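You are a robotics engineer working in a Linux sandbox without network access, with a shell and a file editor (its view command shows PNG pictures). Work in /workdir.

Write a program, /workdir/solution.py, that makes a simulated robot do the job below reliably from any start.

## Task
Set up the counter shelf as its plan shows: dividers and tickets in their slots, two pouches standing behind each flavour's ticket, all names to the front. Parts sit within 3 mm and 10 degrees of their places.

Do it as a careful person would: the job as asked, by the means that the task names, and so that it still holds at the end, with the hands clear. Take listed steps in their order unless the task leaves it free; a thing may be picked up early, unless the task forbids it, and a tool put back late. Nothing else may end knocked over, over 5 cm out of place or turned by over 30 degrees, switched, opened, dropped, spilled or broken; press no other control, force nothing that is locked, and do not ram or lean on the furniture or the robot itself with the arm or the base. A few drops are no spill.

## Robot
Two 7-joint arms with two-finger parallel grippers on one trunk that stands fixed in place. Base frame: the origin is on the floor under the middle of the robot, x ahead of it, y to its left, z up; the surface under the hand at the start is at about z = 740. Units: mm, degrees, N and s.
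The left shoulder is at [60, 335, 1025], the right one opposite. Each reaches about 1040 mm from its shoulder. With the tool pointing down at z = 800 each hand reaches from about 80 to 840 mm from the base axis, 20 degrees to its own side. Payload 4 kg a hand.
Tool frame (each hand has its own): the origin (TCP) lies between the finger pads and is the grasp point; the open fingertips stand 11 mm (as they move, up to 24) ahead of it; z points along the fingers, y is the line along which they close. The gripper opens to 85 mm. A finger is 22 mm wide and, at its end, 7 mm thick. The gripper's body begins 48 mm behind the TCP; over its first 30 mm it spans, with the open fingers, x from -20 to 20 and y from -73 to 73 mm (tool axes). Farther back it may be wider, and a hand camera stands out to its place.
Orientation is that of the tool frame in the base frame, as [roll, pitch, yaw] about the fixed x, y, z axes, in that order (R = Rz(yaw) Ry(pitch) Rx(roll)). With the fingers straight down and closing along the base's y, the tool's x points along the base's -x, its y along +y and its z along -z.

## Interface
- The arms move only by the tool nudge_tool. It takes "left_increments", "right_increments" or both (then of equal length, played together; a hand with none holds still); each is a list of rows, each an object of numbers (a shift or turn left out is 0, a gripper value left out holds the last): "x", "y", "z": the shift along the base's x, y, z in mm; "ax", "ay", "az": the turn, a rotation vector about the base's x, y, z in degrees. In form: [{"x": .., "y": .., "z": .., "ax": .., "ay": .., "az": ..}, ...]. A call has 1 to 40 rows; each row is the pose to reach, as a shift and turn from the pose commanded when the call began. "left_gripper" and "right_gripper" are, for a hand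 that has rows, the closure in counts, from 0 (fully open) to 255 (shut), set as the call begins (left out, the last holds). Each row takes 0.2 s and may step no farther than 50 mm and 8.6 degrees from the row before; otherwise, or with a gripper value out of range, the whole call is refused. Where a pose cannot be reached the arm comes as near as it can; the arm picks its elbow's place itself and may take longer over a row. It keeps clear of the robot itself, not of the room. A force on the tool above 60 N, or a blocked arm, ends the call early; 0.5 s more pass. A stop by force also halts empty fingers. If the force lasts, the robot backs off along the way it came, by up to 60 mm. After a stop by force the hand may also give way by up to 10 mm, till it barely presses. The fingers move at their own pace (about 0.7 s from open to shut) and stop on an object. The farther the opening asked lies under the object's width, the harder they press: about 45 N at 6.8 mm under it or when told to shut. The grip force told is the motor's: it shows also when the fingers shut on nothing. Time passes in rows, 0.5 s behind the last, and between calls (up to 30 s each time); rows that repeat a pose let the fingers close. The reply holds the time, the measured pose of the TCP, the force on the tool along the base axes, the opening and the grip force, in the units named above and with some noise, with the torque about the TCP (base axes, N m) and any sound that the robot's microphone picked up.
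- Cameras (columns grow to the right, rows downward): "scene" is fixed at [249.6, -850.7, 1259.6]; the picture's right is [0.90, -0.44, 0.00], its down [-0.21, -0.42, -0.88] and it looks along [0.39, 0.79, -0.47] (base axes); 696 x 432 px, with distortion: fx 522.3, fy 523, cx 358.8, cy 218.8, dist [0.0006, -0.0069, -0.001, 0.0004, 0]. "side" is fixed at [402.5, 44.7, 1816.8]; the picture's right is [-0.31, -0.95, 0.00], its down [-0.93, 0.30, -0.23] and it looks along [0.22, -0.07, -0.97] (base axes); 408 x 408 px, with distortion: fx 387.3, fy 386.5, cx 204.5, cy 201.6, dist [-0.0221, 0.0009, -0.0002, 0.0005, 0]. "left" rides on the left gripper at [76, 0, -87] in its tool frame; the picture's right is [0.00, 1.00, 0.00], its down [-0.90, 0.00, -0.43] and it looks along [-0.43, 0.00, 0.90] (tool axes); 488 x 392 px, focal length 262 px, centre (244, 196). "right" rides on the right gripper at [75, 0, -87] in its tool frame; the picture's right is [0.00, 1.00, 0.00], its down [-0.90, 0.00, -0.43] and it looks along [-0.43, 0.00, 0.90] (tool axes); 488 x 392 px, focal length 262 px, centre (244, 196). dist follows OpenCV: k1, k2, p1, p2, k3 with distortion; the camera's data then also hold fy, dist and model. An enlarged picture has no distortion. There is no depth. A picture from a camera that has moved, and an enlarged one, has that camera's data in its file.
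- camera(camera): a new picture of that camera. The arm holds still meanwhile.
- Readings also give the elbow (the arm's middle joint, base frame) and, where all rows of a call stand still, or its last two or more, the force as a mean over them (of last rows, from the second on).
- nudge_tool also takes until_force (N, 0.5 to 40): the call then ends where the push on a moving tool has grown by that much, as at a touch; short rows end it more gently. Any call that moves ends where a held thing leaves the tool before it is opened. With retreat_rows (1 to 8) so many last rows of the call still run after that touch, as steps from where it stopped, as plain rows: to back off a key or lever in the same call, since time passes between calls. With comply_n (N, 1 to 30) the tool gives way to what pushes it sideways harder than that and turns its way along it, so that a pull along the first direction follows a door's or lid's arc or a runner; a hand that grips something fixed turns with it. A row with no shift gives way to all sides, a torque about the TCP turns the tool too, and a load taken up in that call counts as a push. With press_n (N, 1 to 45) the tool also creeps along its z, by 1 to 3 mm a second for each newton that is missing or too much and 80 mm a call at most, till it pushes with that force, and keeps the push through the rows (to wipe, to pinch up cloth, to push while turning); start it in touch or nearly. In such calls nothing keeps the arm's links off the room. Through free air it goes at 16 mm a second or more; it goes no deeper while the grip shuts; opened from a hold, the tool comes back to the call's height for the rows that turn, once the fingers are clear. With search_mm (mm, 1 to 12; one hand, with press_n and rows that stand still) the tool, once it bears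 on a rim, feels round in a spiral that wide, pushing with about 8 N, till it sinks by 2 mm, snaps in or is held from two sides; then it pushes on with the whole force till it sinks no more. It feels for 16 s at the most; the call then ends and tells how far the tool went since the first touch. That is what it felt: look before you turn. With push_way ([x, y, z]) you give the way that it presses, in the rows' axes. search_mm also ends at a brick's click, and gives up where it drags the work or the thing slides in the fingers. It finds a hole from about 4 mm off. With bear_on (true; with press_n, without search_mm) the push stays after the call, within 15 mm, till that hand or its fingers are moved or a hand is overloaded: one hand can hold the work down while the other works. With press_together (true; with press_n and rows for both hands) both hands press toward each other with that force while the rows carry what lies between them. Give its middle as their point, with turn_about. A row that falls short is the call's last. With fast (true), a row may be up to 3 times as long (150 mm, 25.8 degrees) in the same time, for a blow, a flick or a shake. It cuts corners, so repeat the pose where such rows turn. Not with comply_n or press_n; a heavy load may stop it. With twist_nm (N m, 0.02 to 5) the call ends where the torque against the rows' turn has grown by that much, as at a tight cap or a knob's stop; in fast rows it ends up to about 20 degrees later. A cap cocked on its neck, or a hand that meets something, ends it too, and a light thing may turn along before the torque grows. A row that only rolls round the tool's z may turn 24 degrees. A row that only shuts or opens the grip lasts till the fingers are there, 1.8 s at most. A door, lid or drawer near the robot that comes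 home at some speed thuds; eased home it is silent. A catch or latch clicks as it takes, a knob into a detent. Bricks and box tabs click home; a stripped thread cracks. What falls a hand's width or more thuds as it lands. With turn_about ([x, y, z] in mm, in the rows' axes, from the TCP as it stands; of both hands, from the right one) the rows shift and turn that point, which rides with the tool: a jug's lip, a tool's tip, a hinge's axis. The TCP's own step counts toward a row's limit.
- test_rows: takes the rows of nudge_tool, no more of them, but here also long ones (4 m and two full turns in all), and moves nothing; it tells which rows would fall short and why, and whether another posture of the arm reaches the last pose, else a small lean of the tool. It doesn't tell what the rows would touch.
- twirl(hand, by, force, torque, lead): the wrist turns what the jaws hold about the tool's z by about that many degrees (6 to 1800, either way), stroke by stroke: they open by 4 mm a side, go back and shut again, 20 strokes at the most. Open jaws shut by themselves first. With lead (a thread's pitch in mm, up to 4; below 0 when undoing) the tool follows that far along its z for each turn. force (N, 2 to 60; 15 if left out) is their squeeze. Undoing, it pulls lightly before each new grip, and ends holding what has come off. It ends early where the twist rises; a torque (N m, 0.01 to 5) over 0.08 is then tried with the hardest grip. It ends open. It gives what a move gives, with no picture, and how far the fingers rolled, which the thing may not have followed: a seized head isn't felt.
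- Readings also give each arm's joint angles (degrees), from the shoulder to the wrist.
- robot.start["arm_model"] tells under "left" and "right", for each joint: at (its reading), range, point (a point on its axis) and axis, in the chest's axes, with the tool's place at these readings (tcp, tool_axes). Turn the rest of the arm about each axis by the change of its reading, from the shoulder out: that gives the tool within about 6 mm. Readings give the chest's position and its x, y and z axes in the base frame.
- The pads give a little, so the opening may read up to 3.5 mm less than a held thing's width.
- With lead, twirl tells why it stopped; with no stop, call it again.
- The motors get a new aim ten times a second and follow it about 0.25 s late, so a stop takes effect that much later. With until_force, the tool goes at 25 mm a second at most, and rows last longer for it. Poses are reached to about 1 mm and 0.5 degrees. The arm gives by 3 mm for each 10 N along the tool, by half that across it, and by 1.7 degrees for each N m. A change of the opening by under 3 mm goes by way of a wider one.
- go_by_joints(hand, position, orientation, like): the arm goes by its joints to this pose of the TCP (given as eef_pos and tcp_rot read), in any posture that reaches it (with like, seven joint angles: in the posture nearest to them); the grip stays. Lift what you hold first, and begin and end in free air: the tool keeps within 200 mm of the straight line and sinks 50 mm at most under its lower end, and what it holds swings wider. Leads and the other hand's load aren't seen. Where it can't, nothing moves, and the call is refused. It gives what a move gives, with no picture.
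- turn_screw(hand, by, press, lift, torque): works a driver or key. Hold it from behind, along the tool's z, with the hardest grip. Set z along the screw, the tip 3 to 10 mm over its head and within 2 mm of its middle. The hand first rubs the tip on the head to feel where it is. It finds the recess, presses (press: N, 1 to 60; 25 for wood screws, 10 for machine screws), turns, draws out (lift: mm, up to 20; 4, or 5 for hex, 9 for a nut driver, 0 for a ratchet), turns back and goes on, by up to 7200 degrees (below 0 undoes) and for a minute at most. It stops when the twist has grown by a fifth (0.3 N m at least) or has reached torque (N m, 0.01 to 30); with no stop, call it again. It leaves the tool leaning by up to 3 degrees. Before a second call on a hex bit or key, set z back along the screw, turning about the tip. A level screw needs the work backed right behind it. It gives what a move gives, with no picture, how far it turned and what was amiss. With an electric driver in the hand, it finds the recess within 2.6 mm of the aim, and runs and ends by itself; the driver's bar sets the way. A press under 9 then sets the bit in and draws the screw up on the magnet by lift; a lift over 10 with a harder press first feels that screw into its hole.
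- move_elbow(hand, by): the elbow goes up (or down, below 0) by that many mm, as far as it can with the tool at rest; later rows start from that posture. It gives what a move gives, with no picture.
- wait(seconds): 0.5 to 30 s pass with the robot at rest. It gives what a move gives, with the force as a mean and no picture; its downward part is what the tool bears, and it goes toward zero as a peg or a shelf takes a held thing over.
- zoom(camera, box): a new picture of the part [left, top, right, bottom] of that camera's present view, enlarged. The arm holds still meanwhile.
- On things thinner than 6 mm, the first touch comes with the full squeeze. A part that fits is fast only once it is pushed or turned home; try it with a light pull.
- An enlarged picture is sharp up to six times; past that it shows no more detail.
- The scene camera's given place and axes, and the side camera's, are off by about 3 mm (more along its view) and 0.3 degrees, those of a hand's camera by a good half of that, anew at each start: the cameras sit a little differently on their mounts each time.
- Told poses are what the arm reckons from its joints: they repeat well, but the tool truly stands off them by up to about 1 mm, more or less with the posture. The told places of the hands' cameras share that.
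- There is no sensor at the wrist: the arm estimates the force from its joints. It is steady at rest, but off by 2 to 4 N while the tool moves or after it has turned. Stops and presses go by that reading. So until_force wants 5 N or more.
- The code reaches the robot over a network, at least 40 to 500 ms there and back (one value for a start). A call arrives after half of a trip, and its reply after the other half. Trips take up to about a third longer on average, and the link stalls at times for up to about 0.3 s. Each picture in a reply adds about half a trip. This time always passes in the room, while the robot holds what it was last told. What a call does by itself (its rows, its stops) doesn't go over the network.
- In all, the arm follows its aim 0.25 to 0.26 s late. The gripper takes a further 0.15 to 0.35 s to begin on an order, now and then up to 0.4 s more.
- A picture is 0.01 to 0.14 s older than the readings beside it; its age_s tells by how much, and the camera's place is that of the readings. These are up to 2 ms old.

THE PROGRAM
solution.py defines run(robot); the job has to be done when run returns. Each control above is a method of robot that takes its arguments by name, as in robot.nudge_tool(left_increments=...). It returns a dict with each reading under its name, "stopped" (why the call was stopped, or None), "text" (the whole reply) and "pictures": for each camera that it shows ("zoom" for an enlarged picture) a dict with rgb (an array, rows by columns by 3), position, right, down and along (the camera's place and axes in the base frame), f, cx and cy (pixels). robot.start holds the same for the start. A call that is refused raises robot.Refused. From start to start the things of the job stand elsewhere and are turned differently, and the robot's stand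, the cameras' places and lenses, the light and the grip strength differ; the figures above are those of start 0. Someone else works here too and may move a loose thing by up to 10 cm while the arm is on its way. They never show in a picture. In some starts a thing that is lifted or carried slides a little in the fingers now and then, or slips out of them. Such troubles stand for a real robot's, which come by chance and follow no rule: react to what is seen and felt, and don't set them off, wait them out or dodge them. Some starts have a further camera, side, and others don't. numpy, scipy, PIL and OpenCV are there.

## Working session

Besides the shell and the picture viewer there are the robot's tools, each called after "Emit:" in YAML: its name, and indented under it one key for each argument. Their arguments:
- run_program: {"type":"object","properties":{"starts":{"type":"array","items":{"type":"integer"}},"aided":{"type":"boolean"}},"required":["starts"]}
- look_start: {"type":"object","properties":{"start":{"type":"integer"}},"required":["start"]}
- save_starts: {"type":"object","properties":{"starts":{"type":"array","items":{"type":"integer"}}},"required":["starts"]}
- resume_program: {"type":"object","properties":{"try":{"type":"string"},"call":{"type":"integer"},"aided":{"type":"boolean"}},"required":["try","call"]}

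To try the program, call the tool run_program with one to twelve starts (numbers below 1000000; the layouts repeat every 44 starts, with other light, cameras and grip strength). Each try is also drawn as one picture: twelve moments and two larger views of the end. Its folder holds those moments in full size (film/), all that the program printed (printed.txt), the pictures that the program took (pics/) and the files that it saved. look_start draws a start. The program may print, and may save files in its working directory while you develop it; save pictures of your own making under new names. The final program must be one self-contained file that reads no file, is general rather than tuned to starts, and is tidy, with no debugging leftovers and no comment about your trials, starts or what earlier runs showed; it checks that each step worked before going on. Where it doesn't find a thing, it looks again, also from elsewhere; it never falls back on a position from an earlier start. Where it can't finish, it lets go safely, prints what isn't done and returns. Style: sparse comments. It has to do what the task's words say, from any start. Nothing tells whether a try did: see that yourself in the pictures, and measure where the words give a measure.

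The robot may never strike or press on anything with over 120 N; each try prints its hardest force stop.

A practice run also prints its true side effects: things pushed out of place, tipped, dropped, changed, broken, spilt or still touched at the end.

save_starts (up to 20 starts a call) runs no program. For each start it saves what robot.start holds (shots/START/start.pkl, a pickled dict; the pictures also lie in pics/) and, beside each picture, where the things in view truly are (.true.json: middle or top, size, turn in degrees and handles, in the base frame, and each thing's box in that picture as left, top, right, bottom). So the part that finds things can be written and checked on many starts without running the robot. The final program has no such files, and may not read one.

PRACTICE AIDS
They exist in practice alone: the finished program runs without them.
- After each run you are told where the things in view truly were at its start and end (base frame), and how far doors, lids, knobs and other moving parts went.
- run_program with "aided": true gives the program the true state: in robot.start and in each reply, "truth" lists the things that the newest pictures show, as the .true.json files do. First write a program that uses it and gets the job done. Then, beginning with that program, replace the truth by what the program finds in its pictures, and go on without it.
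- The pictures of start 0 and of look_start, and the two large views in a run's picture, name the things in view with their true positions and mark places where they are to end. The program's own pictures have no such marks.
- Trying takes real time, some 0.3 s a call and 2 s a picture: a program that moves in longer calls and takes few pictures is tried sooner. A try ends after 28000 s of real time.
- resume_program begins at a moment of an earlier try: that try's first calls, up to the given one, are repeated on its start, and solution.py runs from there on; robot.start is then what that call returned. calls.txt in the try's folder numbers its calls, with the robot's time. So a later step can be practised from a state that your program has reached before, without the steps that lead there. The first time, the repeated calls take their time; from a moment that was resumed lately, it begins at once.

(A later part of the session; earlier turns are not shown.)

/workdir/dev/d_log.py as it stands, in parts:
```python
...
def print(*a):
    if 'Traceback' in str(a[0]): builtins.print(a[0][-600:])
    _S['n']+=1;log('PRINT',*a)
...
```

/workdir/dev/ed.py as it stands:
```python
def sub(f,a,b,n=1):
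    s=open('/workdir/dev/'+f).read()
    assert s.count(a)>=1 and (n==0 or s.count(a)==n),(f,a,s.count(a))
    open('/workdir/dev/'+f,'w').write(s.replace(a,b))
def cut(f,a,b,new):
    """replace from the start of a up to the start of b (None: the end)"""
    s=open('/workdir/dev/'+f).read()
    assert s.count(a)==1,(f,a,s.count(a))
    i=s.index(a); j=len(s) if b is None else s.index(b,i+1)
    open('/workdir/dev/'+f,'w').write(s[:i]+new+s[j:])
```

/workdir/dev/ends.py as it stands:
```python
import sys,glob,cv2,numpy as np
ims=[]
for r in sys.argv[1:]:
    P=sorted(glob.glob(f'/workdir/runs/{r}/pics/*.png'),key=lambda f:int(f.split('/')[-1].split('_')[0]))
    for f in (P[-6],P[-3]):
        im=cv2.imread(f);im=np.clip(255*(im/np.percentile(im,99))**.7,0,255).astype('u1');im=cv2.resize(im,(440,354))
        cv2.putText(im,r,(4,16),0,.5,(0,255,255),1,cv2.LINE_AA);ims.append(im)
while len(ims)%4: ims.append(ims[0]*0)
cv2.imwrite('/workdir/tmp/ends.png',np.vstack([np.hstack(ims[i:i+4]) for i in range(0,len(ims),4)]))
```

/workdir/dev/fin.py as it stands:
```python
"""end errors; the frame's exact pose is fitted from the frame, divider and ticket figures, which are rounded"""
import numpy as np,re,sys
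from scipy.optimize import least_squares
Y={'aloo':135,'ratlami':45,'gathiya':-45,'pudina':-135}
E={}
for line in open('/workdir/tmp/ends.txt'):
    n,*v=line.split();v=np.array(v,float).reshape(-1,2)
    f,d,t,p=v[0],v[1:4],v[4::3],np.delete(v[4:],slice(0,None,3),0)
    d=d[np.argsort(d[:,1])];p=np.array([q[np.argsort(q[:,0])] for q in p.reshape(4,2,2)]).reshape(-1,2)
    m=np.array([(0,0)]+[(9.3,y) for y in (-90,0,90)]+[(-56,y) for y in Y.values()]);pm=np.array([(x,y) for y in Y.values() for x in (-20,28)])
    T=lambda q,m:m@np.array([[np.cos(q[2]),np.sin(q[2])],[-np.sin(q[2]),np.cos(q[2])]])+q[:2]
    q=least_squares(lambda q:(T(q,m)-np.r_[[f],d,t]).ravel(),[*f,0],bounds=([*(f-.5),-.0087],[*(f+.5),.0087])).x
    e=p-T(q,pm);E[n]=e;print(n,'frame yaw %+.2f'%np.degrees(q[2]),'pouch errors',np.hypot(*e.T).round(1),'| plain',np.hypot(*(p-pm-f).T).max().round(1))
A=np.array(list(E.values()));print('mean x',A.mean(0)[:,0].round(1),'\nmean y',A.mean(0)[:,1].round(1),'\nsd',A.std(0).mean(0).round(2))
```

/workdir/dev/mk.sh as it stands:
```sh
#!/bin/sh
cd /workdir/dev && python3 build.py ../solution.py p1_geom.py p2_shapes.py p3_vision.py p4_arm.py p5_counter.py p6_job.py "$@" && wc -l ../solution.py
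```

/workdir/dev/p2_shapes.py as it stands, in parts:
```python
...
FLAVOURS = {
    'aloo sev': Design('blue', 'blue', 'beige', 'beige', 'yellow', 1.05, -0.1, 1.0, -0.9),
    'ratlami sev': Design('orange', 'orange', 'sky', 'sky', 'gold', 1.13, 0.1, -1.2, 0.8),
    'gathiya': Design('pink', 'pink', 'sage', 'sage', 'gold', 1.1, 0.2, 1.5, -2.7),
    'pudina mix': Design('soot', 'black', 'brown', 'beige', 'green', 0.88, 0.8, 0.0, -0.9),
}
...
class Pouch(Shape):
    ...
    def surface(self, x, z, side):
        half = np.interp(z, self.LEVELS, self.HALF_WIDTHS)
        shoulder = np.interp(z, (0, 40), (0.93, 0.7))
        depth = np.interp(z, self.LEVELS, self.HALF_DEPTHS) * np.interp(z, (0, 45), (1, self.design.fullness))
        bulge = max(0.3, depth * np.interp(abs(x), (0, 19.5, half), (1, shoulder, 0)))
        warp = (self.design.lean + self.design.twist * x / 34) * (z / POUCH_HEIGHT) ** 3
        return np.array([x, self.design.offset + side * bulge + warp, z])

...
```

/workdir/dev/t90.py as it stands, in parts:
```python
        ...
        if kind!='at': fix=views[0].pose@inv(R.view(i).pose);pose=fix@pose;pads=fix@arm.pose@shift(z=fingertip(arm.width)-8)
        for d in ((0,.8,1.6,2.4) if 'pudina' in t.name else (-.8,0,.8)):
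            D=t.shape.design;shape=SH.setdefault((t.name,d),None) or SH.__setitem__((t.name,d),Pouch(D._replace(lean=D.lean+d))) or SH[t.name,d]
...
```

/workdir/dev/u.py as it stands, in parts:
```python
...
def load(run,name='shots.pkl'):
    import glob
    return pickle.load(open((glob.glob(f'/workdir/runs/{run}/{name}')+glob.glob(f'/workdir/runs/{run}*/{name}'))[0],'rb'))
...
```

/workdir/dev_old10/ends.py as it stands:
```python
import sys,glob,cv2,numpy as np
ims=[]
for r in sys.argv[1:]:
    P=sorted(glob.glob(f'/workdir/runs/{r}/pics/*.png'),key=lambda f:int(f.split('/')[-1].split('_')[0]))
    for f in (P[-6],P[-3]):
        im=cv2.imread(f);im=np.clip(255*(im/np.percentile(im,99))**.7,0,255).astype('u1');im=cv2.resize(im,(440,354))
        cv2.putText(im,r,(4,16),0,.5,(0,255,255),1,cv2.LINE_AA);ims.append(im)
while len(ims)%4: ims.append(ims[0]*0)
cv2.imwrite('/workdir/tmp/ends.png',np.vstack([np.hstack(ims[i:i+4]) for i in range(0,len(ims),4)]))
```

Emit:
run_program:
  starts: [133,223,269,315,361,452]

```text
start 133: the program ran to its end; ended at 1528 s after 917 calls; force stops 0; side effects: none; picture: runs/026_start133/film.png
truly, at the start (base frame, mm): counter shelf frame middle [648.0, -120.0, 777.0], turned -90.0 degrees; row divider middle [496.0, -84.0, 766.0], turned -90.0 degrees; row divider middle [496.0, -120.0, 766.0], turned -90.0 degrees; row divider middle [496.0, -156.0, 766.0], turned -90.0 degrees; aloo sev ticket middle [472.0, -235.0, 766.0], turned -90.0 degrees; small aloo sev pouch middle [529.0, 262.0, 755.0], turned -86.0 degrees; small aloo sev pouch middle [639.0, -498.0, 796.0], turned -87.0 degrees; ratlami sev ticket middle [472.0, -5.0, 766.0], turned -90.0 degrees; small ratlami sev pouch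 middle [531.0, -388.0, 755.0], turned 80.0 degrees; small ratlami sev pouch middle [648.0, 154.0, 797.0], turned -100.0 degrees; gathiya ticket middle [520.0, -235.0, 766.0], turned -90.0 degrees; small gathiya pouch middle [529.0, 151.0, 754.0], turned 87.0 degrees; small gathiya pouch middle [648.0, -397.0, 796.0], turned 77.0 degrees; pudina mix ticket middle [520.0, -5.0, 766.0], turned -90.0 degrees; small pudina mix pouch middle [522.0, -485.0, 755.0], turned -92.0 degrees; small pudina mix pouch middle [648.0, 232.0, 796.0], turned -9.0 degrees
truly, at the end (base frame, mm): counter shelf frame middle [648.0, -120.0, 777.0], turned -90.0 degrees; row divider middle [657.0, -30.0, 772.0], turned -90.0 degrees; row divider middle [657.0, -119.0, 772.0], turned -90.0 degrees; row divider middle [658.0, -210.0, 772.0], turned -90.0 degrees; aloo sev ticket middle [593.0, 14.0, 772.0], turned -90.0 degrees; small aloo sev pouch middle [628.0, 15.0, 806.0], turned -91.0 degrees; small aloo sev pouch middle [676.0, 15.0, 806.0], turned -92.0 degrees; ratlami sev ticket middle [592.0, -74.0, 772.0], turned -90.0 degrees; small ratlami sev pouch middle [628.0, -75.0, 807.0], turned -91.0 degrees; small ratlami sev pouch middle [676.0, -75.0, 807.0], turned -89.0 degrees; gathiya ticket middle [593.0, -164.0, 772.0], turned -90.0 degrees; small gathiya pouch middle [629.0, -165.0, 806.0], turned -96.0 degrees; small gathiya pouch middle [676.0, -163.0, 806.0], turned -87.0 degrees; pudina mix ticket middle [592.0, -255.0, 772.0], turned -90.0 degrees; small pudina mix pouch middle [627.0, -254.0, 806.0], turned -92.0 degrees; small pudina mix pouch middle [675.0, -254.0, 806.0], turned -88.0 degrees
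right hand: stopped in row 6 (right hand): the held thing left the tool; the commanded pose is now the measured one
right hand: stopped in row 6 (right hand): the held thing left the tool; the commanded pose is now the measured one
the aloo sev pouch has slipped out
the ratlami sev pouch sits wrongly in the fingers

start 223: the program ran to its end; ended at 1404 s after 722 calls; force stops 0; side effects: none; picture: runs/026_start223/film.png
truly, at the start (base frame, mm): counter shelf frame middle [648.0, -120.0, 777.0], turned -90.0 degrees; row divider middle [487.0, -100.0, 766.0], turned -92.0 degrees; row divider middle [486.0, -136.0, 766.0], turned -92.0 degrees; row divider middle [484.0, -172.0, 766.0], turned -92.0 degrees; aloo sev ticket middle [457.0, -250.0, 766.0], turned -92.0 degrees; small aloo sev pouch middle [529.0, 262.0, 755.0], turned -86.0 degrees; small aloo sev pouch middle [655.0, -496.0, 796.0], turned -87.0 degrees; ratlami sev ticket middle [466.0, -20.0, 766.0], turned -92.0 degrees; small ratlami sev pouch middle [546.0, -387.0, 755.0], turned 80.0 degrees; small ratlami sev pouch middle [648.0, 154.0, 797.0], turned -100.0 degrees; gathiya ticket middle [505.0, -252.0, 766.0], turned -92.0 degrees; small gathiya pouch middle [529.0, 151.0, 754.0], turned 87.0 degrees; small gathiya pouch middle [663.0, -395.0, 796.0], turned 77.0 degrees; pudina mix ticket middle [514.0, -22.0, 766.0], turned -92.0 degrees; small pudina mix pouch middle [538.0, -483.0, 755.0], turned -92.0 degrees; small pudina mix pouch middle [638.0, 269.0, 796.0], turned -113.0 degrees
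truly, at the end (base frame, mm): counter shelf frame middle [648.0, -120.0, 777.0], turned -90.0 degrees; row divider middle [657.0, -120.0, 772.0], turned -90.0 degrees; row divider middle [658.0, -30.0, 772.0], turned -90.0 degrees; row divider middle [657.0, -209.0, 772.0], turned -90.0 degrees; aloo sev ticket middle [592.0, 15.0, 772.0], turned -90.0 degrees; small aloo sev pouch middle [628.0, 15.0, 806.0], turned -90.0 degrees; small aloo sev pouch middle [676.0, 15.0, 806.0], turned -90.0 degrees; ratlami sev ticket middle [593.0, -75.0, 772.0], turned -90.0 degrees; small ratlami sev pouch middle [629.0, -76.0, 807.0], turned -92.0 degrees; small ratlami sev pouch middle [676.0, -75.0, 807.0], turned -90.0 degrees; gathiya ticket middle [593.0, -165.0, 772.0], turned -90.0 degrees; small gathiya pouch middle [628.0, -165.0, 806.0], turned -94.0 degrees; small gathiya pouch middle [676.0, -165.0, 806.0], turned -93.0 degrees; pudina mix ticket middle [592.0, -254.0, 772.0], turned -90.0 degrees; small pudina mix pouch middle [628.0, -254.0, 806.0], turned -92.0 degrees; small pudina mix pouch middle [677.0, -255.0, 806.0], turned -93.0 degrees

start 269: the program ran to its end; ended at 1123 s after 693 calls; force stops 0; side effects: none; picture: runs/026_start269/film.png
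truly, at the start (base frame, mm): counter shelf frame middle [698.0, -20.0, 777.0], turned -90.0 degrees; row divider middle [546.0, 16.0, 766.0], turned -90.0 degrees; row divider middle [546.0, -20.0, 766.0], turned -90.0 degrees; row divider middle [546.0, -56.0, 766.0], turned -90.0 degrees; aloo sev ticket middle [522.0, -135.0, 766.0], turned -90.0 degrees; small aloo sev pouch middle [579.0, 362.0, 755.0], turned -86.0 degrees; small aloo sev pouch middle [692.0, -424.0, 796.0], turned 10.0 degrees; ratlami sev ticket middle [522.0, 95.0, 766.0], turned -90.0 degrees; small ratlami sev pouch middle [582.0, -291.0, 755.0], turned 79.0 degrees; small ratlami sev pouch middle [698.0, 254.0, 797.0], turned -100.0 degrees; gathiya ticket middle [570.0, -135.0, 766.0], turned -90.0 degrees; small gathiya pouch middle [579.0, 251.0, 754.0], turned 87.0 degrees; small gathiya pouch middle [700.0, -302.0, 796.0], turned 76.0 degrees; pudina mix ticket middle [570.0, 95.0, 766.0], turned -90.0 degrees; small pudina mix pouch middle [572.0, -388.0, 755.0], turned -93.0 degrees; small pudina mix pouch middle [686.0, 361.0, 796.0], turned 179.0 degrees
truly, at the end (base frame, mm): counter shelf frame middle [698.0, -20.0, 777.0], turned -90.0 degrees; row divider middle [708.0, -20.0, 772.0], turned -90.0 degrees; row divider middle [708.0, -110.0, 772.0], turned -90.0 degrees; row divider middle [707.0, 70.0, 772.0], turned -90.0 degrees; aloo sev ticket middle [642.0, 115.0, 772.0], turned -90.0 degrees; small aloo sev pouch middle [678.0, 116.0, 806.0], turned -91.0 degrees; small aloo sev pouch middle [726.0, 116.0, 806.0], turned -91.0 degrees; ratlami sev ticket middle [642.0, 25.0, 772.0], turned -90.0 degrees; small ratlami sev pouch middle [678.0, 24.0, 807.0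], turned -91.0 degrees; small ratlami sev pouch middle [726.0, 24.0, 807.0], turned -90.0 degrees; gathiya ticket middle [642.0, -66.0, 772.0], turned -90.0 degrees; small gathiya pouch middle [678.0, -64.0, 806.0], turned -89.0 degrees; small gathiya pouch middle [727.0, -64.0, 806.0], turned -90.0 degrees; pudina mix ticket middle [642.0, -155.0, 772.0], turned -90.0 degrees; small pudina mix pouch middle [679.0, -154.0, 806.0], turned -93.0 degrees; small pudina mix pouch middle [727.0, -155.0, 806.0], turned -96.0 degrees

start 315: the program ran to its end; ended at 1658 s after 928 calls; force stops 0; side effects: none; picture: runs/026_start315/film.png
truly, at the start (base frame, mm): counter shelf frame middle [698.0, -70.0, 777.0], turned -90.0 degrees; row divider middle [542.0, -46.0, 766.0], turned -93.0 degrees; row divider middle [541.0, -82.0, 766.0], turned -93.0 degrees; row divider middle [539.0, -118.0, 766.0], turned -93.0 degrees; aloo sev ticket middle [511.0, -196.0, 766.0], turned -93.0 degrees; small aloo sev pouch middle [579.0, 312.0, 755.0], turned -86.0 degrees; small aloo sev pouch middle [697.0, -443.0, 796.0], turned -77.0 degrees; ratlami sev ticket middle [522.0, 34.0, 766.0], turned -93.0 degrees; small ratlami sev pouch middle [571.0, -355.0, 755.0], turned 91.0 degrees; small ratlami sev pouch middle [698.0, 204.0, 797.0], turned -100.0 degrees; gathiya ticket middle [559.0, -198.0, 766.0], turned -93.0 degrees; small gathiya pouch middle [579.0, 201.0, 754.0], turned 87.0 degrees; small gathiya pouch middle [688.0, -343.0, 796.0], turned 87.0 degrees; pudina mix ticket middle [570.0, 32.0, 766.0], turned -93.0 degrees; small pudina mix pouch middle [580.0, -452.0, 755.0], turned -81.0 degrees; small pudina mix pouch middle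 [697.0, 307.0, 796.0], turned 96.0 degrees
truly, at the end (base frame, mm): counter shelf frame middle [698.0, -70.0, 777.0], turned -90.0 degrees; row divider middle [707.0, -70.0, 772.0], turned -90.0 degrees; row divider middle [708.0, -160.0, 772.0], turned -90.0 degrees; row divider middle [707.0, 20.0, 772.0], turned -90.0 degrees; aloo sev ticket middle [643.0, 65.0, 772.0], turned -90.0 degrees; small aloo sev pouch middle [678.0, 66.0, 806.0], turned -91.0 degrees; small aloo sev pouch middle [726.0, 65.0, 806.0], turned -90.0 degrees; ratlami sev ticket middle [642.0, -24.0, 772.0], turned -90.0 degrees; small ratlami sev pouch middle [678.0, -25.0, 807.0], turned -88.0 degrees; small ratlami sev pouch middle [726.0, -25.0, 807.0], turned -90.0 degrees; gathiya ticket middle [642.0, -115.0, 772.0], turned -90.0 degrees; small gathiya pouch middle [679.0, -115.0, 806.0], turned -93.0 degrees; small gathiya pouch middle [727.0, -115.0, 806.0], turned -89.0 degrees; pudina mix ticket middle [642.0, -205.0, 772.0], turned -90.0 degrees; small pudina mix pouch middle [677.0, -204.0, 806.0], turned -89.0 degrees; small pudina mix pouch middle [727.0, -205.0, 806.0], turned -91.0 degrees
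left hand: stopped in row 14 (left hand): the held thing left the tool; the commanded pose is now the measured one
the ratlami sev ticket doesn't go in
the aloo sev pouch has slipped out

start 361: the program ran to its end; ended at 1401 s after 762 calls; force stops 0; side effects: none; picture: runs/026_start361/film.png
truly, at the start (base frame, mm): counter shelf frame middle [648.0, 80.0, 777.0], turned -90.0 degrees; row divider middle [496.0, 116.0, 766.0], turned -90.0 degrees; row divider middle [496.0, 80.0, 766.0], turned -90.0 degrees; row divider middle [496.0, 44.0, 766.0], turned -90.0 degrees; aloo sev ticket middle [472.0, -35.0, 766.0], turned -90.0 degrees; small aloo sev pouch middle [529.0, 462.0, 755.0], turned -86.0 degrees; small aloo sev pouch middle [651.0, -288.0, 796.0], turned -78.0 degrees; ratlami sev ticket middle [472.0, 195.0, 766.0], turned -90.0 degrees; small ratlami sev pouch middle [526.0, -197.0, 755.0], turned 90.0 degrees; small ratlami sev pouch middle [648.0, 354.0, 797.0], turned -100.0 degrees; gathiya ticket middle [520.0, -35.0, 766.0], turned -90.0 degrees; small gathiya pouch middle [529.0, 351.0, 754.0], turned 87.0 degrees; small gathiya pouch middle [643.0, -187.0, 796.0], turned 86.0 degrees; pudina mix ticket middle [520.0, 195.0, 766.0], turned -90.0 degrees; small pudina mix pouch middle [533.0, -294.0, 755.0], turned -82.0 degrees; small pudina mix pouch middle [631.0, 457.0, 796.0], turned 73.0 degrees
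truly, at the end (base frame, mm): counter shelf frame middle [648.0, 80.0, 777.0], turned -90.0 degrees; row divider middle [657.0, -10.0, 772.0], turned -90.0 degrees; row divider middle [657.0, 80.0, 772.0], turned -90.0 degrees; row divider middle [658.0, 170.0, 772.0], turned -90.0 degrees; aloo sev ticket middle [592.0, 214.0, 772.0], turned -90.0 degrees; small aloo sev pouch middle [627.0, 215.0, 806.0], turned -89.0 degrees; small aloo sev pouch middle [676.0, 215.0, 806.0], turned -90.0 degrees; ratlami sev ticket middle [592.0, 125.0, 772.0], turned -90.0 degrees; small ratlami sev pouch middle [628.0, 124.0, 807.0], turned -91.0 degrees; small ratlami sev pouch middle [675.0, 124.0, 807.0], turned -91.0 degrees; gathiya ticket middle [592.0, 35.0, 772.0], turned -90.0 degrees; small gathiya pouch middle [628.0, 35.0, 806.0], turned -92.0 degrees; small gathiya pouch middle [677.0, 35.0, 806.0], turned -91.0 degrees; pudina mix ticket middle [593.0, -55.0, 772.0], turned -90.0 degrees; small pudina mix pouch middle [628.0, -54.0, 806.0], turned -92.0 degrees; small pudina mix pouch middle [675.0, -53.0, 806.0], turned -87.0 degrees

start 452: the program ran to its end; ended at 1672 s after 749 calls; force stops 0; side effects: none; picture: runs/026_start452/film.png
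truly, at the start (base frame, mm): counter shelf frame middle [693.0, -31.0, 777.0], turned -89.0 degrees; row divider middle [546.0, 16.0, 766.0], turned -90.0 degrees; row divider middle [546.0, -20.0, 766.0], turned -90.0 degrees; row divider middle [546.0, -56.0, 766.0], turned -90.0 degrees; aloo sev ticket middle [522.0, -135.0, 766.0], turned -90.0 degrees; small aloo sev pouch middle [579.0, 362.0, 755.0], turned -86.0 degrees; small aloo sev pouch middle [693.0, -405.0, 796.0], turned -83.0 degrees; ratlami sev ticket middle [522.0, 95.0, 766.0], turned -90.0 degrees; small ratlami sev pouch middle [578.0, -303.0, 755.0], turned 84.0 degrees; small ratlami sev pouch middle [698.0, 254.0, 797.0], turned -100.0 degrees; gathiya ticket middle [570.0, -135.0, 766.0], turned -90.0 degrees; small gathiya pouch middle [579.0, 251.0, 754.0], turned 87.0 degrees; small gathiya pouch middle [695.0, -304.0, 796.0], turned 81.0 degrees; pudina mix ticket middle [570.0, 95.0, 766.0], turned -90.0 degrees; small pudina mix pouch middle [575.0, -400.0, 755.0], turned -88.0 degrees; small pudina mix pouch middle [697.0, 357.0, 796.0], turned 96.0 degrees
truly, at the end (base frame, mm): counter shelf frame middle [693.0, -31.0, 777.0], turned -89.0 degrees; row divider middle [702.0, -30.0, 772.0], turned -88.0 degrees; row divider middle [703.0, -120.0, 772.0], turned -88.0 degrees; row divider middle [700.0, 60.0, 772.0], turned -89.0 degrees; aloo sev ticket middle [634.0, 104.0, 772.0], turned -89.0 degrees; small aloo sev pouch middle [670.0, 104.0, 806.0], turned -89.0 degrees; small aloo sev pouch middle [718.0, 105.0, 806.0], turned -89.0 degrees; ratlami sev ticket middle [636.0, 13.0, 772.0], turned -89.0 degrees; small ratlami sev pouch middle [671.0, 14.0, 807.0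], turned -90.0 degrees; small ratlami sev pouch middle [720.0, 14.0, 807.0], turned -89.0 degrees; gathiya ticket middle [636.0, -77.0, 772.0], turned -89.0 degrees; small gathiya pouch middle [673.0, -75.0, 806.0], turned -88.0 degrees; small gathiya pouch middle [722.0, -75.0, 806.0], turned -91.0 degrees; pudina mix ticket middle [640.0, -167.0, 772.0], turned -89.0 degrees; small pudina mix pouch middle [676.0, -164.0, 806.0], turned -87.0 degrees; small pudina mix pouch middle [723.0, -163.0, 806.0], turned -87.0 degrees
right hand: stopped in row 9 (right hand): the held thing left the tool; the commanded pose is now the measured one
```

```bash
cd /workdir/dev && cmp /workdir/solution.py /workdir/tmp/final_c.py && echo "solution = C"; cp /workdir/tmp/ends.txt /workdir/tmp/ends_b.txt; cat > /workdir/tmp/ends.txt <<'EOF'
133 648 -120 657 -30 657 -119 658 -210 593 14 628 15 676 15 592 -74 628 -75 676 -75 593 -164 629 -165 676 -163 592 -255 627 -254 675 -254
223 648 -120 657 -120 658 -30 657 -209 592 15 628 15 676 15 593 -75 629 -76 676 -75 593 -165 628 -165 676 -165 592 -254 628 -254 677 -255
269 698 -20 708 -20 708 -110 707 70 642 115 678 116 726 116 642 25 678 24 726 24 642 -66 678 -64 727 -64 642 -155 679 -154 727 -155
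315 698 -70 707 -70 708 -160 707 20 643 65 678 66 726 65 642 -24 678 -25 726 -25 642 -115 679 -115 727 -115 642 -205 677 -204 727 -205
361 648 80 657 -10 657 80 658 170 592 214 627 215 676 215 592 125 628 124 675 124 592 35 628 35 677 35 593 -55 628 -54 675 -53
452:1 693 -31 702 -30 703 -120 700 60 634 104 670 104 718 105 636 13 671 14 720 14 636 -77 673 -75 722 -75 640 -167 676 -164 723 -163
EOF
sed -i 's/\[\*f,0\],bounds=(\[\*(f-.5),-.0087\],\[\*(f+.5),.0087\])/[*f,y0:=np.radians(float((n+":0").split(":")[1]))],bounds=([*(f-.5),y0-.0087],[*(f+.5),y0+.0087])/' fin.py; python3 fin.py; python3 ends.py 026_start133 026_start223 026_start269 026_start315 026_start361 026_start452; for s in 133 315 452; do echo == $s; cat /workdir/runs/026_start$s/printed.txt; done
```

```text
solution = C
133 frame yaw +0.00 pouch errors [0.4 0.4 0.4 0.4 0.8 1.8 1.5 1.5] | plain 2.0
223 frame yaw -0.08 pouch errors [0.5 0.5 1.4 0.4 0.3 0.3 0.8 0.9] | plain 1.4
269 frame yaw +0.11 pouch errors [1.1 1.  0.9 1.  1.1 1.3 1.3 0.6] | plain 1.4
315 frame yaw -0.07 pouch errors [0.9 0.3 0.2 0.2 0.9 0.9 1.3 1. ] | plain 1.4
361 frame yaw +0.07 pouch errors [1.  0.1 0.9 1.4 0.2 0.8 1.2 2.4] | plain 2.2
452:1 frame yaw +1.13 pouch errors [0.2 0.2 0.6 1.1 1.  0.6 2.1 1.9] | plain 3.6
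mean x [-0.3 -0.1 -0.1 -0.3  0.1  0.4 -0.2 -0. ] 
mean y [ 0.3  0.1 -0.6 -0.6  0.3  0.4  1.1  0.8] 
sd [0.52 0.55]
== 133
right hand: stopped in row 6 (right hand): the held thing left the tool; the commanded pose is now the measured one
right hand: stopped in row 6 (right hand): the held thing left the tool; the commanded pose is now the measured one
the aloo sev pouch has slipped out
the ratlami sev pouch sits wrongly in the fingers
== 315
left hand: stopped in row 14 (left hand): the held thing left the tool; the commanded pose is now the measured one
the ratlami sev ticket doesn't go in
the aloo sev pouch has slipped out
== 452
right hand: stopped in row 9 (right hand): the held thing left the tool; the commanded pose is now the measured one
```

View /workdir/tmp/ends.png

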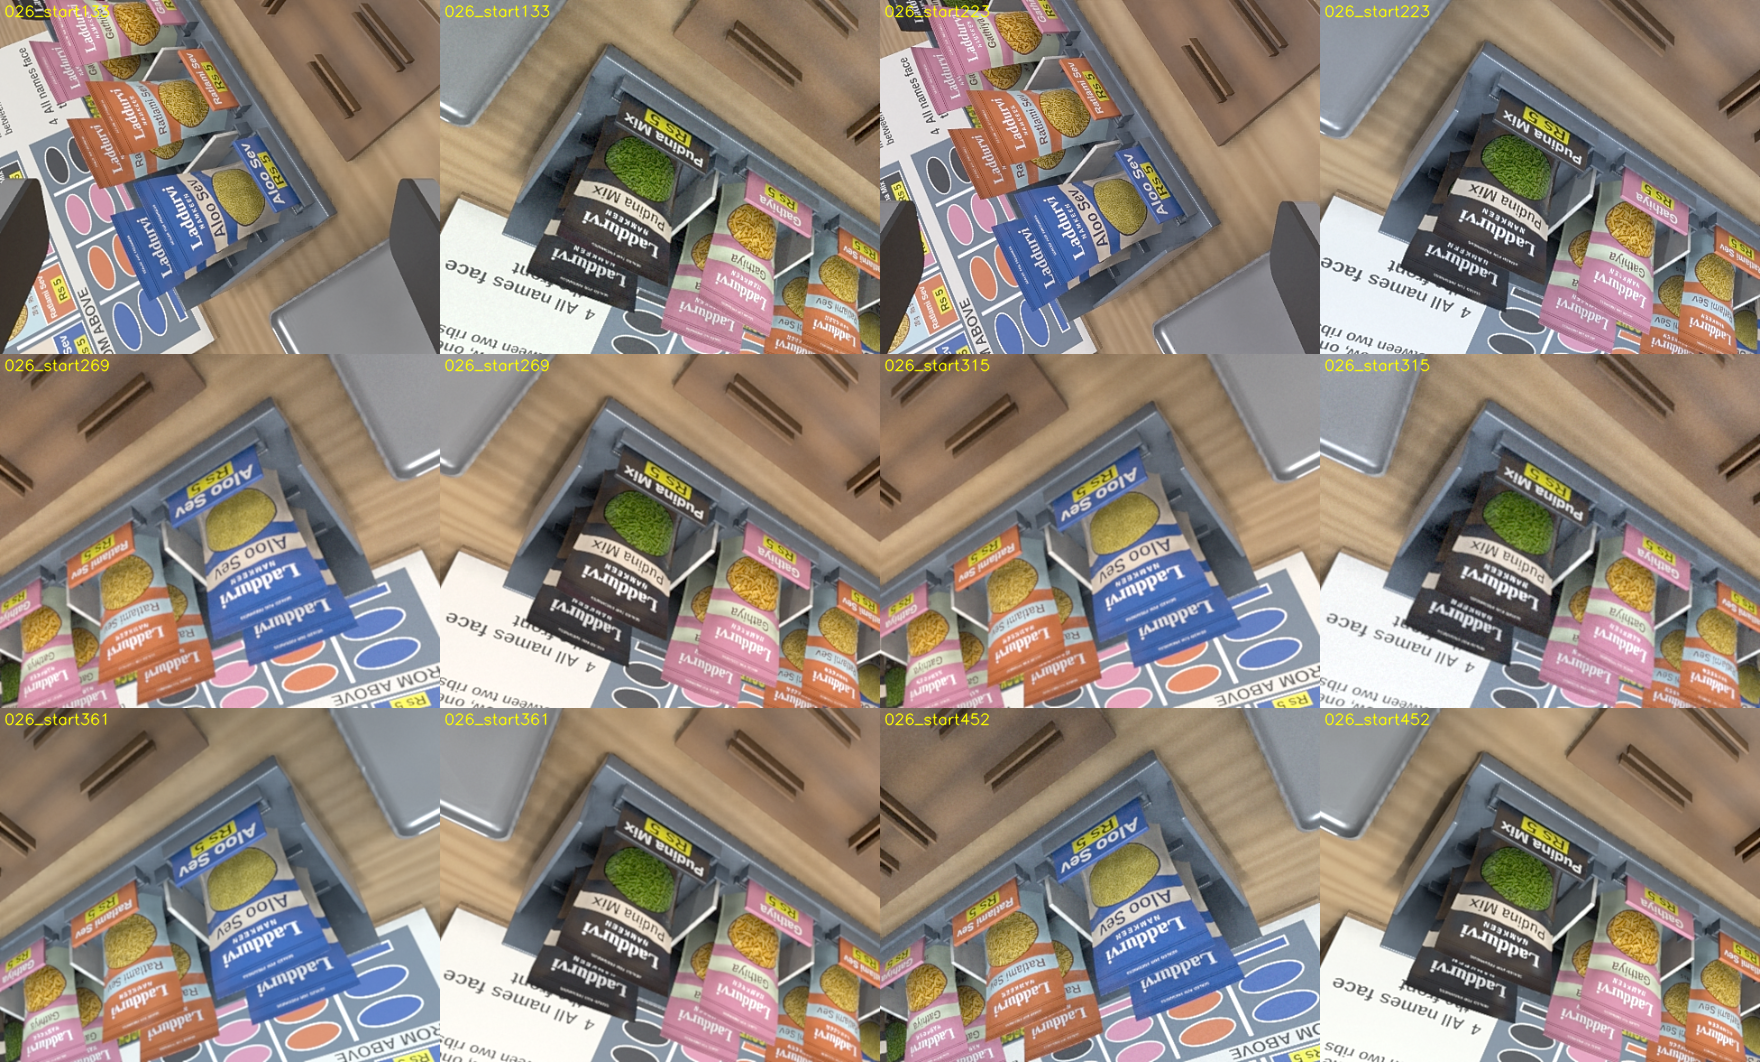

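```bash
cd /workdir/dev && python3 - <<'EOF'
from ed import *
f='p2_shapes.py'
sub(f,"1.05, -0.1, 1.0, -0.9)","1.05, (0.3, -0.1), 1.0, -0.9)")
sub(f,"1.13, 0.1, -1.2, 0.8)","1.13, (-0.4, 0.2), -1.2, 0.8)")
sub(f,"1.1, 0.2, 1.5, -2.7)","1.1, (0.4, 0.1), 1.5, -2.7)")
sub(f,"0.88, 0.8, 0.0, -0.9)","0.88, (0.7, 0.8), 0.0, -0.9)")
sub(f,"return np.array([x, self.design.offset + side * bulge + warp, z])","return np.array([x, side * bulge + warp, z]) + (*self.design.offset, 0)")
EOF
./mk.sh && cp /workdir/solution.py /workdir/tmp/final_d.py && diff /workdir/tmp/final_c.py /workdir/solution.py | grep '^>'
sed -i "s/for d in ((0,.8,1.6,2.4) if 'pudina' in t.name else (-.8,0,.8)):/for d in (0,):/" t90.py
A=$(ls /workdir/runs | grep -E '^(019|020)_'); B=$(ls /workdir/runs | grep -E '^(021|022|024)_')
(OMP_NUM_THREADS=1 timeout 400 python3 t90.py /workdir/tmp/ff1.pkl $A &  OMP_NUM_THREADS=1 timeout 400 python3 t90.py /workdir/tmp/ff2.pkl $B; wait)
python3 - <<'EOF'
import pickle,numpy as np,collections
o=pickle.load(open('/workdir/tmp/ff1.pkl','rb'))+pickle.load(open('/workdir/tmp/ff2.pkl','rb'))
G=collections.defaultdict(list)
for r in o:
    if r[1]!='held0': G[r[0],r[1]].append(r[4:])
for k in sorted(G):
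    a=np.array(G[k]);print(*k,len(a),'mean',a.mean(0)[:3].round(2),'sd',a.std(0)[:2].round(2),'sup %.3f'%a[:,3].mean())
EOF
```

```text
1987 ../solution.py
>     'aloo sev': Design('blue', 'blue', 'beige', 'beige', 'yellow', 1.05, (0.3, -0.1), 1.0, -0.9),
>     'ratlami sev': Design('orange', 'orange', 'sky', 'sky', 'gold', 1.13, (-0.4, 0.2), -1.2, 0.8),
>     'gathiya': Design('pink', 'pink', 'sage', 'sage', 'gold', 1.1, (0.4, 0.1), 1.5, -2.7),
>     'pudina mix': Design('soot', 'black', 'brown', 'beige', 'green', 0.88, (0.7, 0.8), 0.0, -0.9),
>         return np.array([x, side * bulge + warp, z]) + (*self.design.offset, 0)
aloo s at 77 mean [-0.12 -0.29  0.25] sd [0.52 0.46] sup 0.714
aloo s held20 70 mean [ 0.23 -0.06 -0.6 ] sd [0.57 0.49] sup 0.764
gathiy at 69 mean [-0.02  0.15  0.25] sd [0.46 0.41] sup 0.697
gathiy held20 66 mean [ 0.21  0.04 -0.24] sd [0.45 0.32] sup 0.764
pudina at 69 mean [-0.15 -0.33  0.25] sd [0.56 0.67] sup 0.629
pudina held20 66 mean [ 0.1   0.26 -0.44] sd [0.51 0.43] sup 0.732
ratlam at 66 mean [-0.01 -0.03 -0.75] sd [0.57 0.38] sup 0.694
ratlam held20 66 mean [-0.08  0.32 -0.39] sd [0.5  0.46] sup 0.751
```

Emit:
run_program:
  starts: [528,574,620,668,718,768]

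```text
start 528: the program ran to its end; ended at 1570 s after 839 calls; force stops 0; side effects: none; picture: runs/027_start528/film.png
truly, at the start (base frame, mm): counter shelf frame middle [698.0, -70.0, 777.0], turned -90.0 degrees; row divider middle [546.0, -34.0, 766.0], turned -90.0 degrees; row divider middle [546.0, -70.0, 766.0], turned -90.0 degrees; row divider middle [546.0, -106.0, 766.0], turned -90.0 degrees; aloo sev ticket middle [522.0, -185.0, 766.0], turned -90.0 degrees; small aloo sev pouch middle [585.0, 323.0, 755.0], turned -88.0 degrees; small aloo sev pouch middle [677.0, -459.0, 796.0], turned 60.0 degrees; ratlami sev ticket middle [522.0, 45.0, 766.0], turned -90.0 degrees; small ratlami sev pouch middle [584.0, -352.0, 755.0], turned 79.0 degrees; small ratlami sev pouch middle [700.0, 211.0, 797.0], turned -102.0 degrees; gathiya ticket middle [570.0, -185.0, 766.0], turned -90.0 degrees; small gathiya pouch middle [580.0, 213.0, 754.0], turned 84.0 degrees; small gathiya pouch middle [702.0, -362.0, 796.0], turned 76.0 degrees; pudina mix ticket middle [570.0, 45.0, 766.0], turned -90.0 degrees; small pudina mix pouch middle [574.0, -449.0, 755.0], turned -93.0 degrees; small pudina mix pouch middle [723.0, 332.0, 796.0], turned -41.0 degrees
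truly, at the end (base frame, mm): counter shelf frame middle [698.0, -70.0, 777.0], turned -90.0 degrees; row divider middle [707.0, -70.0, 772.0], turned -90.0 degrees; row divider middle [708.0, 20.0, 772.0], turned -90.0 degrees; row divider middle [707.0, -160.0, 772.0], turned -90.0 degrees; aloo sev ticket middle [642.0, 65.0, 772.0], turned -90.0 degrees; small aloo sev pouch middle [678.0, 64.0, 806.0], turned -91.0 degrees; small aloo sev pouch middle [726.0, 65.0, 806.0], turned -89.0 degrees; ratlami sev ticket middle [642.0, -25.0, 772.0], turned -90.0 degrees; small ratlami sev pouch middle [678.0, -25.0, 807.0], turned -87.0 degrees; small ratlami sev pouch middle [726.0, -26.0, 807.0], turned -90.0 degrees; gathiya ticket middle [642.0, -114.0, 772.0], turned -90.0 degrees; small gathiya pouch middle [679.0, -116.0, 806.0], turned -92.0 degrees; small gathiya pouch middle [726.0, -116.0, 806.0], turned -92.0 degrees; pudina mix ticket middle [642.0, -205.0, 772.0], turned -90.0 degrees; small pudina mix pouch middle [678.0, -205.0, 806.0], turned -93.0 degrees; small pudina mix pouch middle [726.0, -206.0, 806.0], turned -89.0 degrees
the ratlami sev pouch sits wrongly in the fingers
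the ratlami sev pouch has slipped out

start 574: the program ran to its end; ended at 1346 s after 762 calls; force stops 0; side effects: none; picture: runs/027_start574/film.png
truly, at the start (base frame, mm): counter shelf frame middle [698.0, -20.0, 777.0], turned -90.0 degrees; row divider middle [546.0, 16.0, 766.0], turned -90.0 degrees; row divider middle [546.0, -20.0, 766.0], turned -90.0 degrees; row divider middle [546.0, -56.0, 766.0], turned -90.0 degrees; aloo sev ticket middle [522.0, -135.0, 766.0], turned -90.0 degrees; small aloo sev pouch middle [579.0, 361.0, 755.0], turned -86.0 degrees; small aloo sev pouch middle [676.0, -391.0, 796.0], turned -80.0 degrees; ratlami sev ticket middle [522.0, 95.0, 766.0], turned -90.0 degrees; small ratlami sev pouch middle [555.0, -294.0, 755.0], turned 87.0 degrees; small ratlami sev pouch middle [698.0, 254.0, 797.0], turned -100.0 degrees; gathiya ticket middle [570.0, -135.0, 766.0], turned -90.0 degrees; small gathiya pouch middle [579.0, 251.0, 754.0], turned 87.0 degrees; small gathiya pouch middle [673.0, -290.0, 796.0], turned 84.0 degrees; pudina mix ticket middle [570.0, 95.0, 766.0], turned -90.0 degrees; small pudina mix pouch middle [558.0, -391.0, 755.0], turned -85.0 degrees; small pudina mix pouch middle [698.0, 356.0, 796.0], turned 96.0 degrees
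truly, at the end (base frame, mm): counter shelf frame middle [698.0, -20.0, 777.0], turned -90.0 degrees; row divider middle [707.0, -20.0, 772.0], turned -90.0 degrees; row divider middle [708.0, -110.0, 772.0], turned -90.0 degrees; row divider middle [708.0, 70.0, 772.0], turned -90.0 degrees; aloo sev ticket middle [642.0, 116.0, 772.0], turned -90.0 degrees; small aloo sev pouch middle [678.0, 115.0, 806.0], turned -90.0 degrees; small aloo sev pouch middle [726.0, 115.0, 806.0], turned -90.0 degrees; ratlami sev ticket middle [642.0, 24.0, 772.0], turned -90.0 degrees; small ratlami sev pouch middle [677.0, 24.0, 807.0], turned -92.0 degrees; small ratlami sev pouch middle [726.0, 25.0, 807.0], turned -90.0 degrees; gathiya ticket middle [642.0, -65.0, 772.0], turned -90.0 degrees; small gathiya pouch middle [678.0, -65.0, 806.0], turned -89.0 degrees; small gathiya pouch middle [726.0, -66.0, 806.0], turned -92.0 degrees; pudina mix ticket middle [642.0, -154.0, 772.0], turned -90.0 degrees; small pudina mix pouch middle [677.0, -155.0, 806.0], turned -91.0 degrees; small pudina mix pouch middle [726.0, -155.0, 806.0], turned -92.0 degrees

start 620: the program ran to its end; ended at 1264 s after 722 calls; force stops 0; side effects: none; picture: runs/027_start620/film.png
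truly, at the start (base frame, mm): counter shelf frame middle [648.0, 30.0, 777.0], turned -90.0 degrees; row divider middle [496.0, 66.0, 766.0], turned -90.0 degrees; row divider middle [496.0, 30.0, 766.0], turned -90.0 degrees; row divider middle [496.0, -6.0, 766.0], turned -90.0 degrees; aloo sev ticket middle [472.0, -85.0, 766.0], turned -90.0 degrees; small aloo sev pouch middle [529.0, 412.0, 755.0], turned -86.0 degrees; small aloo sev pouch middle [649.0, -336.0, 796.0], turned -45.0 degrees; ratlami sev ticket middle [472.0, 145.0, 766.0], turned -90.0 degrees; small ratlami sev pouch middle [534.0, -247.0, 755.0], turned 86.0 degrees; small ratlami sev pouch middle [648.0, 304.0, 797.0], turned -100.0 degrees; gathiya ticket middle [520.0, -85.0, 766.0], turned -90.0 degrees; small gathiya pouch middle [529.0, 301.0, 754.0], turned 87.0 degrees; small gathiya pouch middle [651.0, -245.0, 796.0], turned 83.0 degrees; pudina mix ticket middle [520.0, 145.0, 766.0], turned -90.0 degrees; small pudina mix pouch middle [534.0, -344.0, 755.0], turned -86.0 degrees; small pudina mix pouch middle [647.0, 407.0, 796.0], turned 96.0 degrees
truly, at the end (base frame, mm): counter shelf frame middle [648.0, 30.0, 777.0], turned -90.0 degrees; row divider middle [657.0, -59.0, 772.0], turned -90.0 degrees; row divider middle [658.0, 30.0, 772.0], turned -90.0 degrees; row divider middle [657.0, 120.0, 772.0], turned -90.0 degrees; aloo sev ticket middle [592.0, 165.0, 772.0], turned -90.0 degrees; small aloo sev pouch middle [628.0, 164.0, 806.0], turned -89.0 degrees; small aloo sev pouch middle [676.0, 165.0, 806.0], turned -90.0 degrees; ratlami sev ticket middle [592.0, 75.0, 772.0], turned -90.0 degrees; small ratlami sev pouch middle [628.0, 76.0, 807.0],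 turned -90.0 degrees; small ratlami sev pouch middle [676.0, 75.0, 807.0], turned -89.0 degrees; gathiya ticket middle [592.0, -15.0, 772.0], turned -90.0 degrees; small gathiya pouch middle [628.0, -14.0, 806.0], turned -90.0 degrees; small gathiya pouch middle [676.0, -15.0, 806.0], turned -93.0 degrees; pudina mix ticket middle [593.0, -104.0, 772.0], turned -90.0 degrees; small pudina mix pouch middle [628.0, -105.0, 806.0], turned -93.0 degrees; small pudina mix pouch middle [676.0, -105.0, 806.0], turned -93.0 degrees

start 668: the program ran to its end; ended at 2259 s after 1124 calls; force stops 0; side effects: face gathiya2 on the floor; picture: runs/027_start668/film.png
truly, at the start (base frame, mm): counter shelf frame middle [748.0, -120.0, 777.0], turned -90.0 degrees; row divider middle [596.0, -84.0, 766.0], turned -90.0 degrees; row divider middle [596.0, -120.0, 766.0], turned -90.0 degrees; row divider middle [596.0, -156.0, 766.0], turned -90.0 degrees; aloo sev ticket middle [572.0, -235.0, 766.0], turned -90.0 degrees; small aloo sev pouch middle [629.0, 262.0, 755.0], turned -86.0 degrees; small aloo sev pouch middle [728.0, -508.0, 796.0], turned -83.0 degrees; ratlami sev ticket middle [572.0, -5.0, 766.0], turned -90.0 degrees; small ratlami sev pouch middle [611.0, -407.0, 755.0], turned 85.0 degrees; small ratlami sev pouch middle [748.0, 154.0, 797.0], turned -100.0 degrees; gathiya ticket middle [620.0, -235.0, 766.0], turned -90.0 degrees; small gathiya pouch middle [629.0, 151.0, 754.0], turned 87.0 degrees; small gathiya pouch middle [729.0, -407.0, 796.0], turned 81.0 degrees; pudina mix ticket middle [620.0, -5.0, 766.0], turned -90.0 degrees; small pudina mix pouch middle [610.0, -504.0, 755.0], turned -87.0 degrees; small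 pudina mix pouch middle [762.0, 228.0, 796.0], turned 162.0 degrees
truly, at the end (base frame, mm): counter shelf frame middle [748.0, -120.0, 777.0], turned -90.0 degrees; row divider middle [758.0, -120.0, 772.0], turned -90.0 degrees; row divider middle [758.0, -209.0, 772.0], turned -90.0 degrees; row divider middle [757.0, -30.0, 772.0], turned -90.0 degrees; aloo sev ticket middle [692.0, 16.0, 772.0], turned -90.0 degrees; small aloo sev pouch middle [727.0, 15.0, 806.0], turned -90.0 degrees; small aloo sev pouch middle [776.0, 15.0, 806.0], turned -92.0 degrees; ratlami sev ticket middle [692.0, -74.0, 772.0], turned -90.0 degrees; small ratlami sev pouch middle [729.0, -75.0, 807.0], turned -89.0 degrees; small ratlami sev pouch middle [777.0, -75.0, 807.0], turned -90.0 degrees; gathiya ticket middle [692.0, -164.0, 772.0], turned -90.0 degrees; small gathiya pouch middle [777.0, -165.0, 806.0], turned -92.0 degrees; small gathiya pouch middle [279.0, 13.0, 10.0], turned -13.0 degrees; pudina mix ticket middle [693.0, -255.0, 772.0], turned -90.0 degrees; small pudina mix pouch middle [728.0, -255.0, 806.0], turned -92.0 degrees; small pudina mix pouch middle [776.0, -255.0, 806.0], turned -92.0 degrees
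right hand: stopped in row 6 (right hand): the held thing left the tool; the commanded pose is now the measured one
right hand: stopped in row 1 (right hand): the held thing left the tool; the commanded pose is now the measured one
the gathiya pouch has slipped out
the gathiya pouch has slipped out
the gathiya pouch has slipped out
not done: gathiya pouch

start 718: the program ran to its end; ended at 1448 s after 722 calls; force stops 0; side effects: none; picture: runs/027_start718/film.png
truly, at the start (base frame, mm): counter shelf frame middle [648.0, -70.0, 777.0], turned -90.0 degrees; row divider middle [496.0, -34.0, 766.0], turned -90.0 degrees; row divider middle [496.0, -70.0, 766.0], turned -90.0 degrees; row divider middle [496.0, -106.0, 766.0], turned -90.0 degrees; aloo sev ticket middle [472.0, -185.0, 766.0], turned -90.0 degrees; small aloo sev pouch middle [529.0, 311.0, 755.0], turned -86.0 degrees; small aloo sev pouch middle [639.0, -453.0, 796.0], turned -84.0 degrees; ratlami sev ticket middle [472.0, 45.0, 766.0], turned -90.0 degrees; small ratlami sev pouch middle [524.0, -350.0, 755.0], turned 83.0 degrees; small ratlami sev pouch middle [648.0, 204.0, 797.0], turned -100.0 degrees; gathiya ticket middle [520.0, -185.0, 766.0], turned -90.0 degrees; small gathiya pouch middle [529.0, 201.0, 754.0], turned 87.0 degrees; small gathiya pouch middle [642.0, -352.0, 796.0], turned 80.0 degrees; pudina mix ticket middle [520.0, 45.0, 766.0], turned -90.0 degrees; small pudina mix pouch middle [521.0, -447.0, 755.0], turned -88.0 degrees; small pudina mix pouch middle [648.0, 306.0, 796.0], turned 96.0 degrees
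truly, at the end (base frame, mm): counter shelf frame middle [648.0, -70.0, 777.0], turned -90.0 degrees; row divider middle [657.0, -70.0, 772.0], turned -90.0 degrees; row divider middle [657.0, -160.0, 772.0], turned -90.0 degrees; row divider middle [658.0, 20.0, 772.0], turned -90.0 degrees; aloo sev ticket middle [592.0, 64.0, 772.0], turned -90.0 degrees; small aloo sev pouch middle [627.0, 65.0, 806.0], turned -89.0 degrees; small aloo sev pouch middle [676.0, 65.0, 806.0], turned -90.0 degrees; ratlami sev ticket middle [592.0, -24.0, 772.0], turned -90.0 degrees; small ratlami sev pouch middle [628.0, -25.0, 807.0], turned -91.0 degrees; small ratlami sev pouch middle [676.0, -25.0, 807.0], turned -90.0 degrees; gathiya ticket middle [592.0, -115.0, 772.0], turned -90.0 degrees; small gathiya pouch middle [628.0, -115.0, 806.0], turned -92.0 degrees; small gathiya pouch middle [676.0, -115.0, 806.0], turned -93.0 degrees; pudina mix ticket middle [592.0, -204.0, 772.0], turned -90.0 degrees; small pudina mix pouch middle [629.0, -205.0, 806.0], turned -93.0 degrees; small pudina mix pouch middle [676.0, -205.0, 806.0], turned -93.0 degrees

start 768: the program ran to its end; ended at 1434 s after 722 calls; force stops 0; side effects: none; picture: runs/027_start768/film.png
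truly, at the start (base frame, mm): counter shelf frame middle [691.0, -75.0, 777.0], turned -90.0 degrees; row divider middle [546.0, -34.0, 766.0], turned -90.0 degrees; row divider middle [546.0, -70.0, 766.0], turned -90.0 degrees; row divider middle [546.0, -106.0, 766.0], turned -90.0 degrees; aloo sev ticket middle [522.0, -185.0, 766.0], turned -90.0 degrees; small aloo sev pouch middle [579.0, 312.0, 755.0], turned -86.0 degrees; small aloo sev pouch middle [679.0, -448.0, 796.0], turned -81.0 degrees; ratlami sev ticket middle [522.0, 45.0, 766.0], turned -90.0 degrees; small ratlami sev pouch middle [561.0, -349.0, 755.0], turned 86.0 degrees; small ratlami sev pouch middle [698.0, 204.0, 797.0], turned -100.0 degrees; gathiya ticket middle [570.0, -185.0, 766.0], turned -90.0 degrees; small gathiya pouch middle [579.0, 201.0, 754.0], turned 87.0 degrees; small gathiya pouch middle [678.0, -346.0, 796.0], turned 83.0 degrees; pudina mix ticket middle [570.0, 45.0, 766.0], turned -90.0 degrees; small pudina mix pouch middle [562.0, -446.0, 755.0], turned -86.0 degrees; small pudina mix pouch middle [697.0, 307.0, 796.0], turned 96.0 degrees
truly, at the end (base frame, mm): counter shelf frame middle [691.0, -75.0, 777.0], turned -90.0 degrees; row divider middle [700.0, -75.0, 772.0], turned -90.0 degrees; row divider middle [701.0, -166.0, 772.0], turned -90.0 degrees; row divider middle [699.0, 15.0, 772.0], turned -90.0 degrees; aloo sev ticket middle [634.0, 59.0, 772.0], turned -90.0 degrees; small aloo sev pouch middle [670.0, 59.0, 806.0], turned -91.0 degrees; small aloo sev pouch middle [717.0, 60.0, 806.0], turned -90.0 degrees; ratlami sev ticket middle [635.0, -30.0, 772.0], turned -89.0 degrees; small ratlami sev pouch middle [670.0, -31.0, 807.0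], turned -91.0 degrees; small ratlami sev pouch middle [718.0, -31.0, 807.0], turned -90.0 degrees; gathiya ticket middle [635.0, -121.0, 772.0], turned -90.0 degrees; small gathiya pouch middle [671.0, -122.0, 806.0], turned -93.0 degrees; small gathiya pouch middle [720.0, -121.0, 806.0], turned -92.0 degrees; pudina mix ticket middle [636.0, -211.0, 772.0], turned -90.0 degrees; small pudina mix pouch middle [672.0, -210.0, 806.0], turned -89.0 degrees; small pudina mix pouch middle [719.0, -211.0, 806.0], turned -92.0 degrees
```

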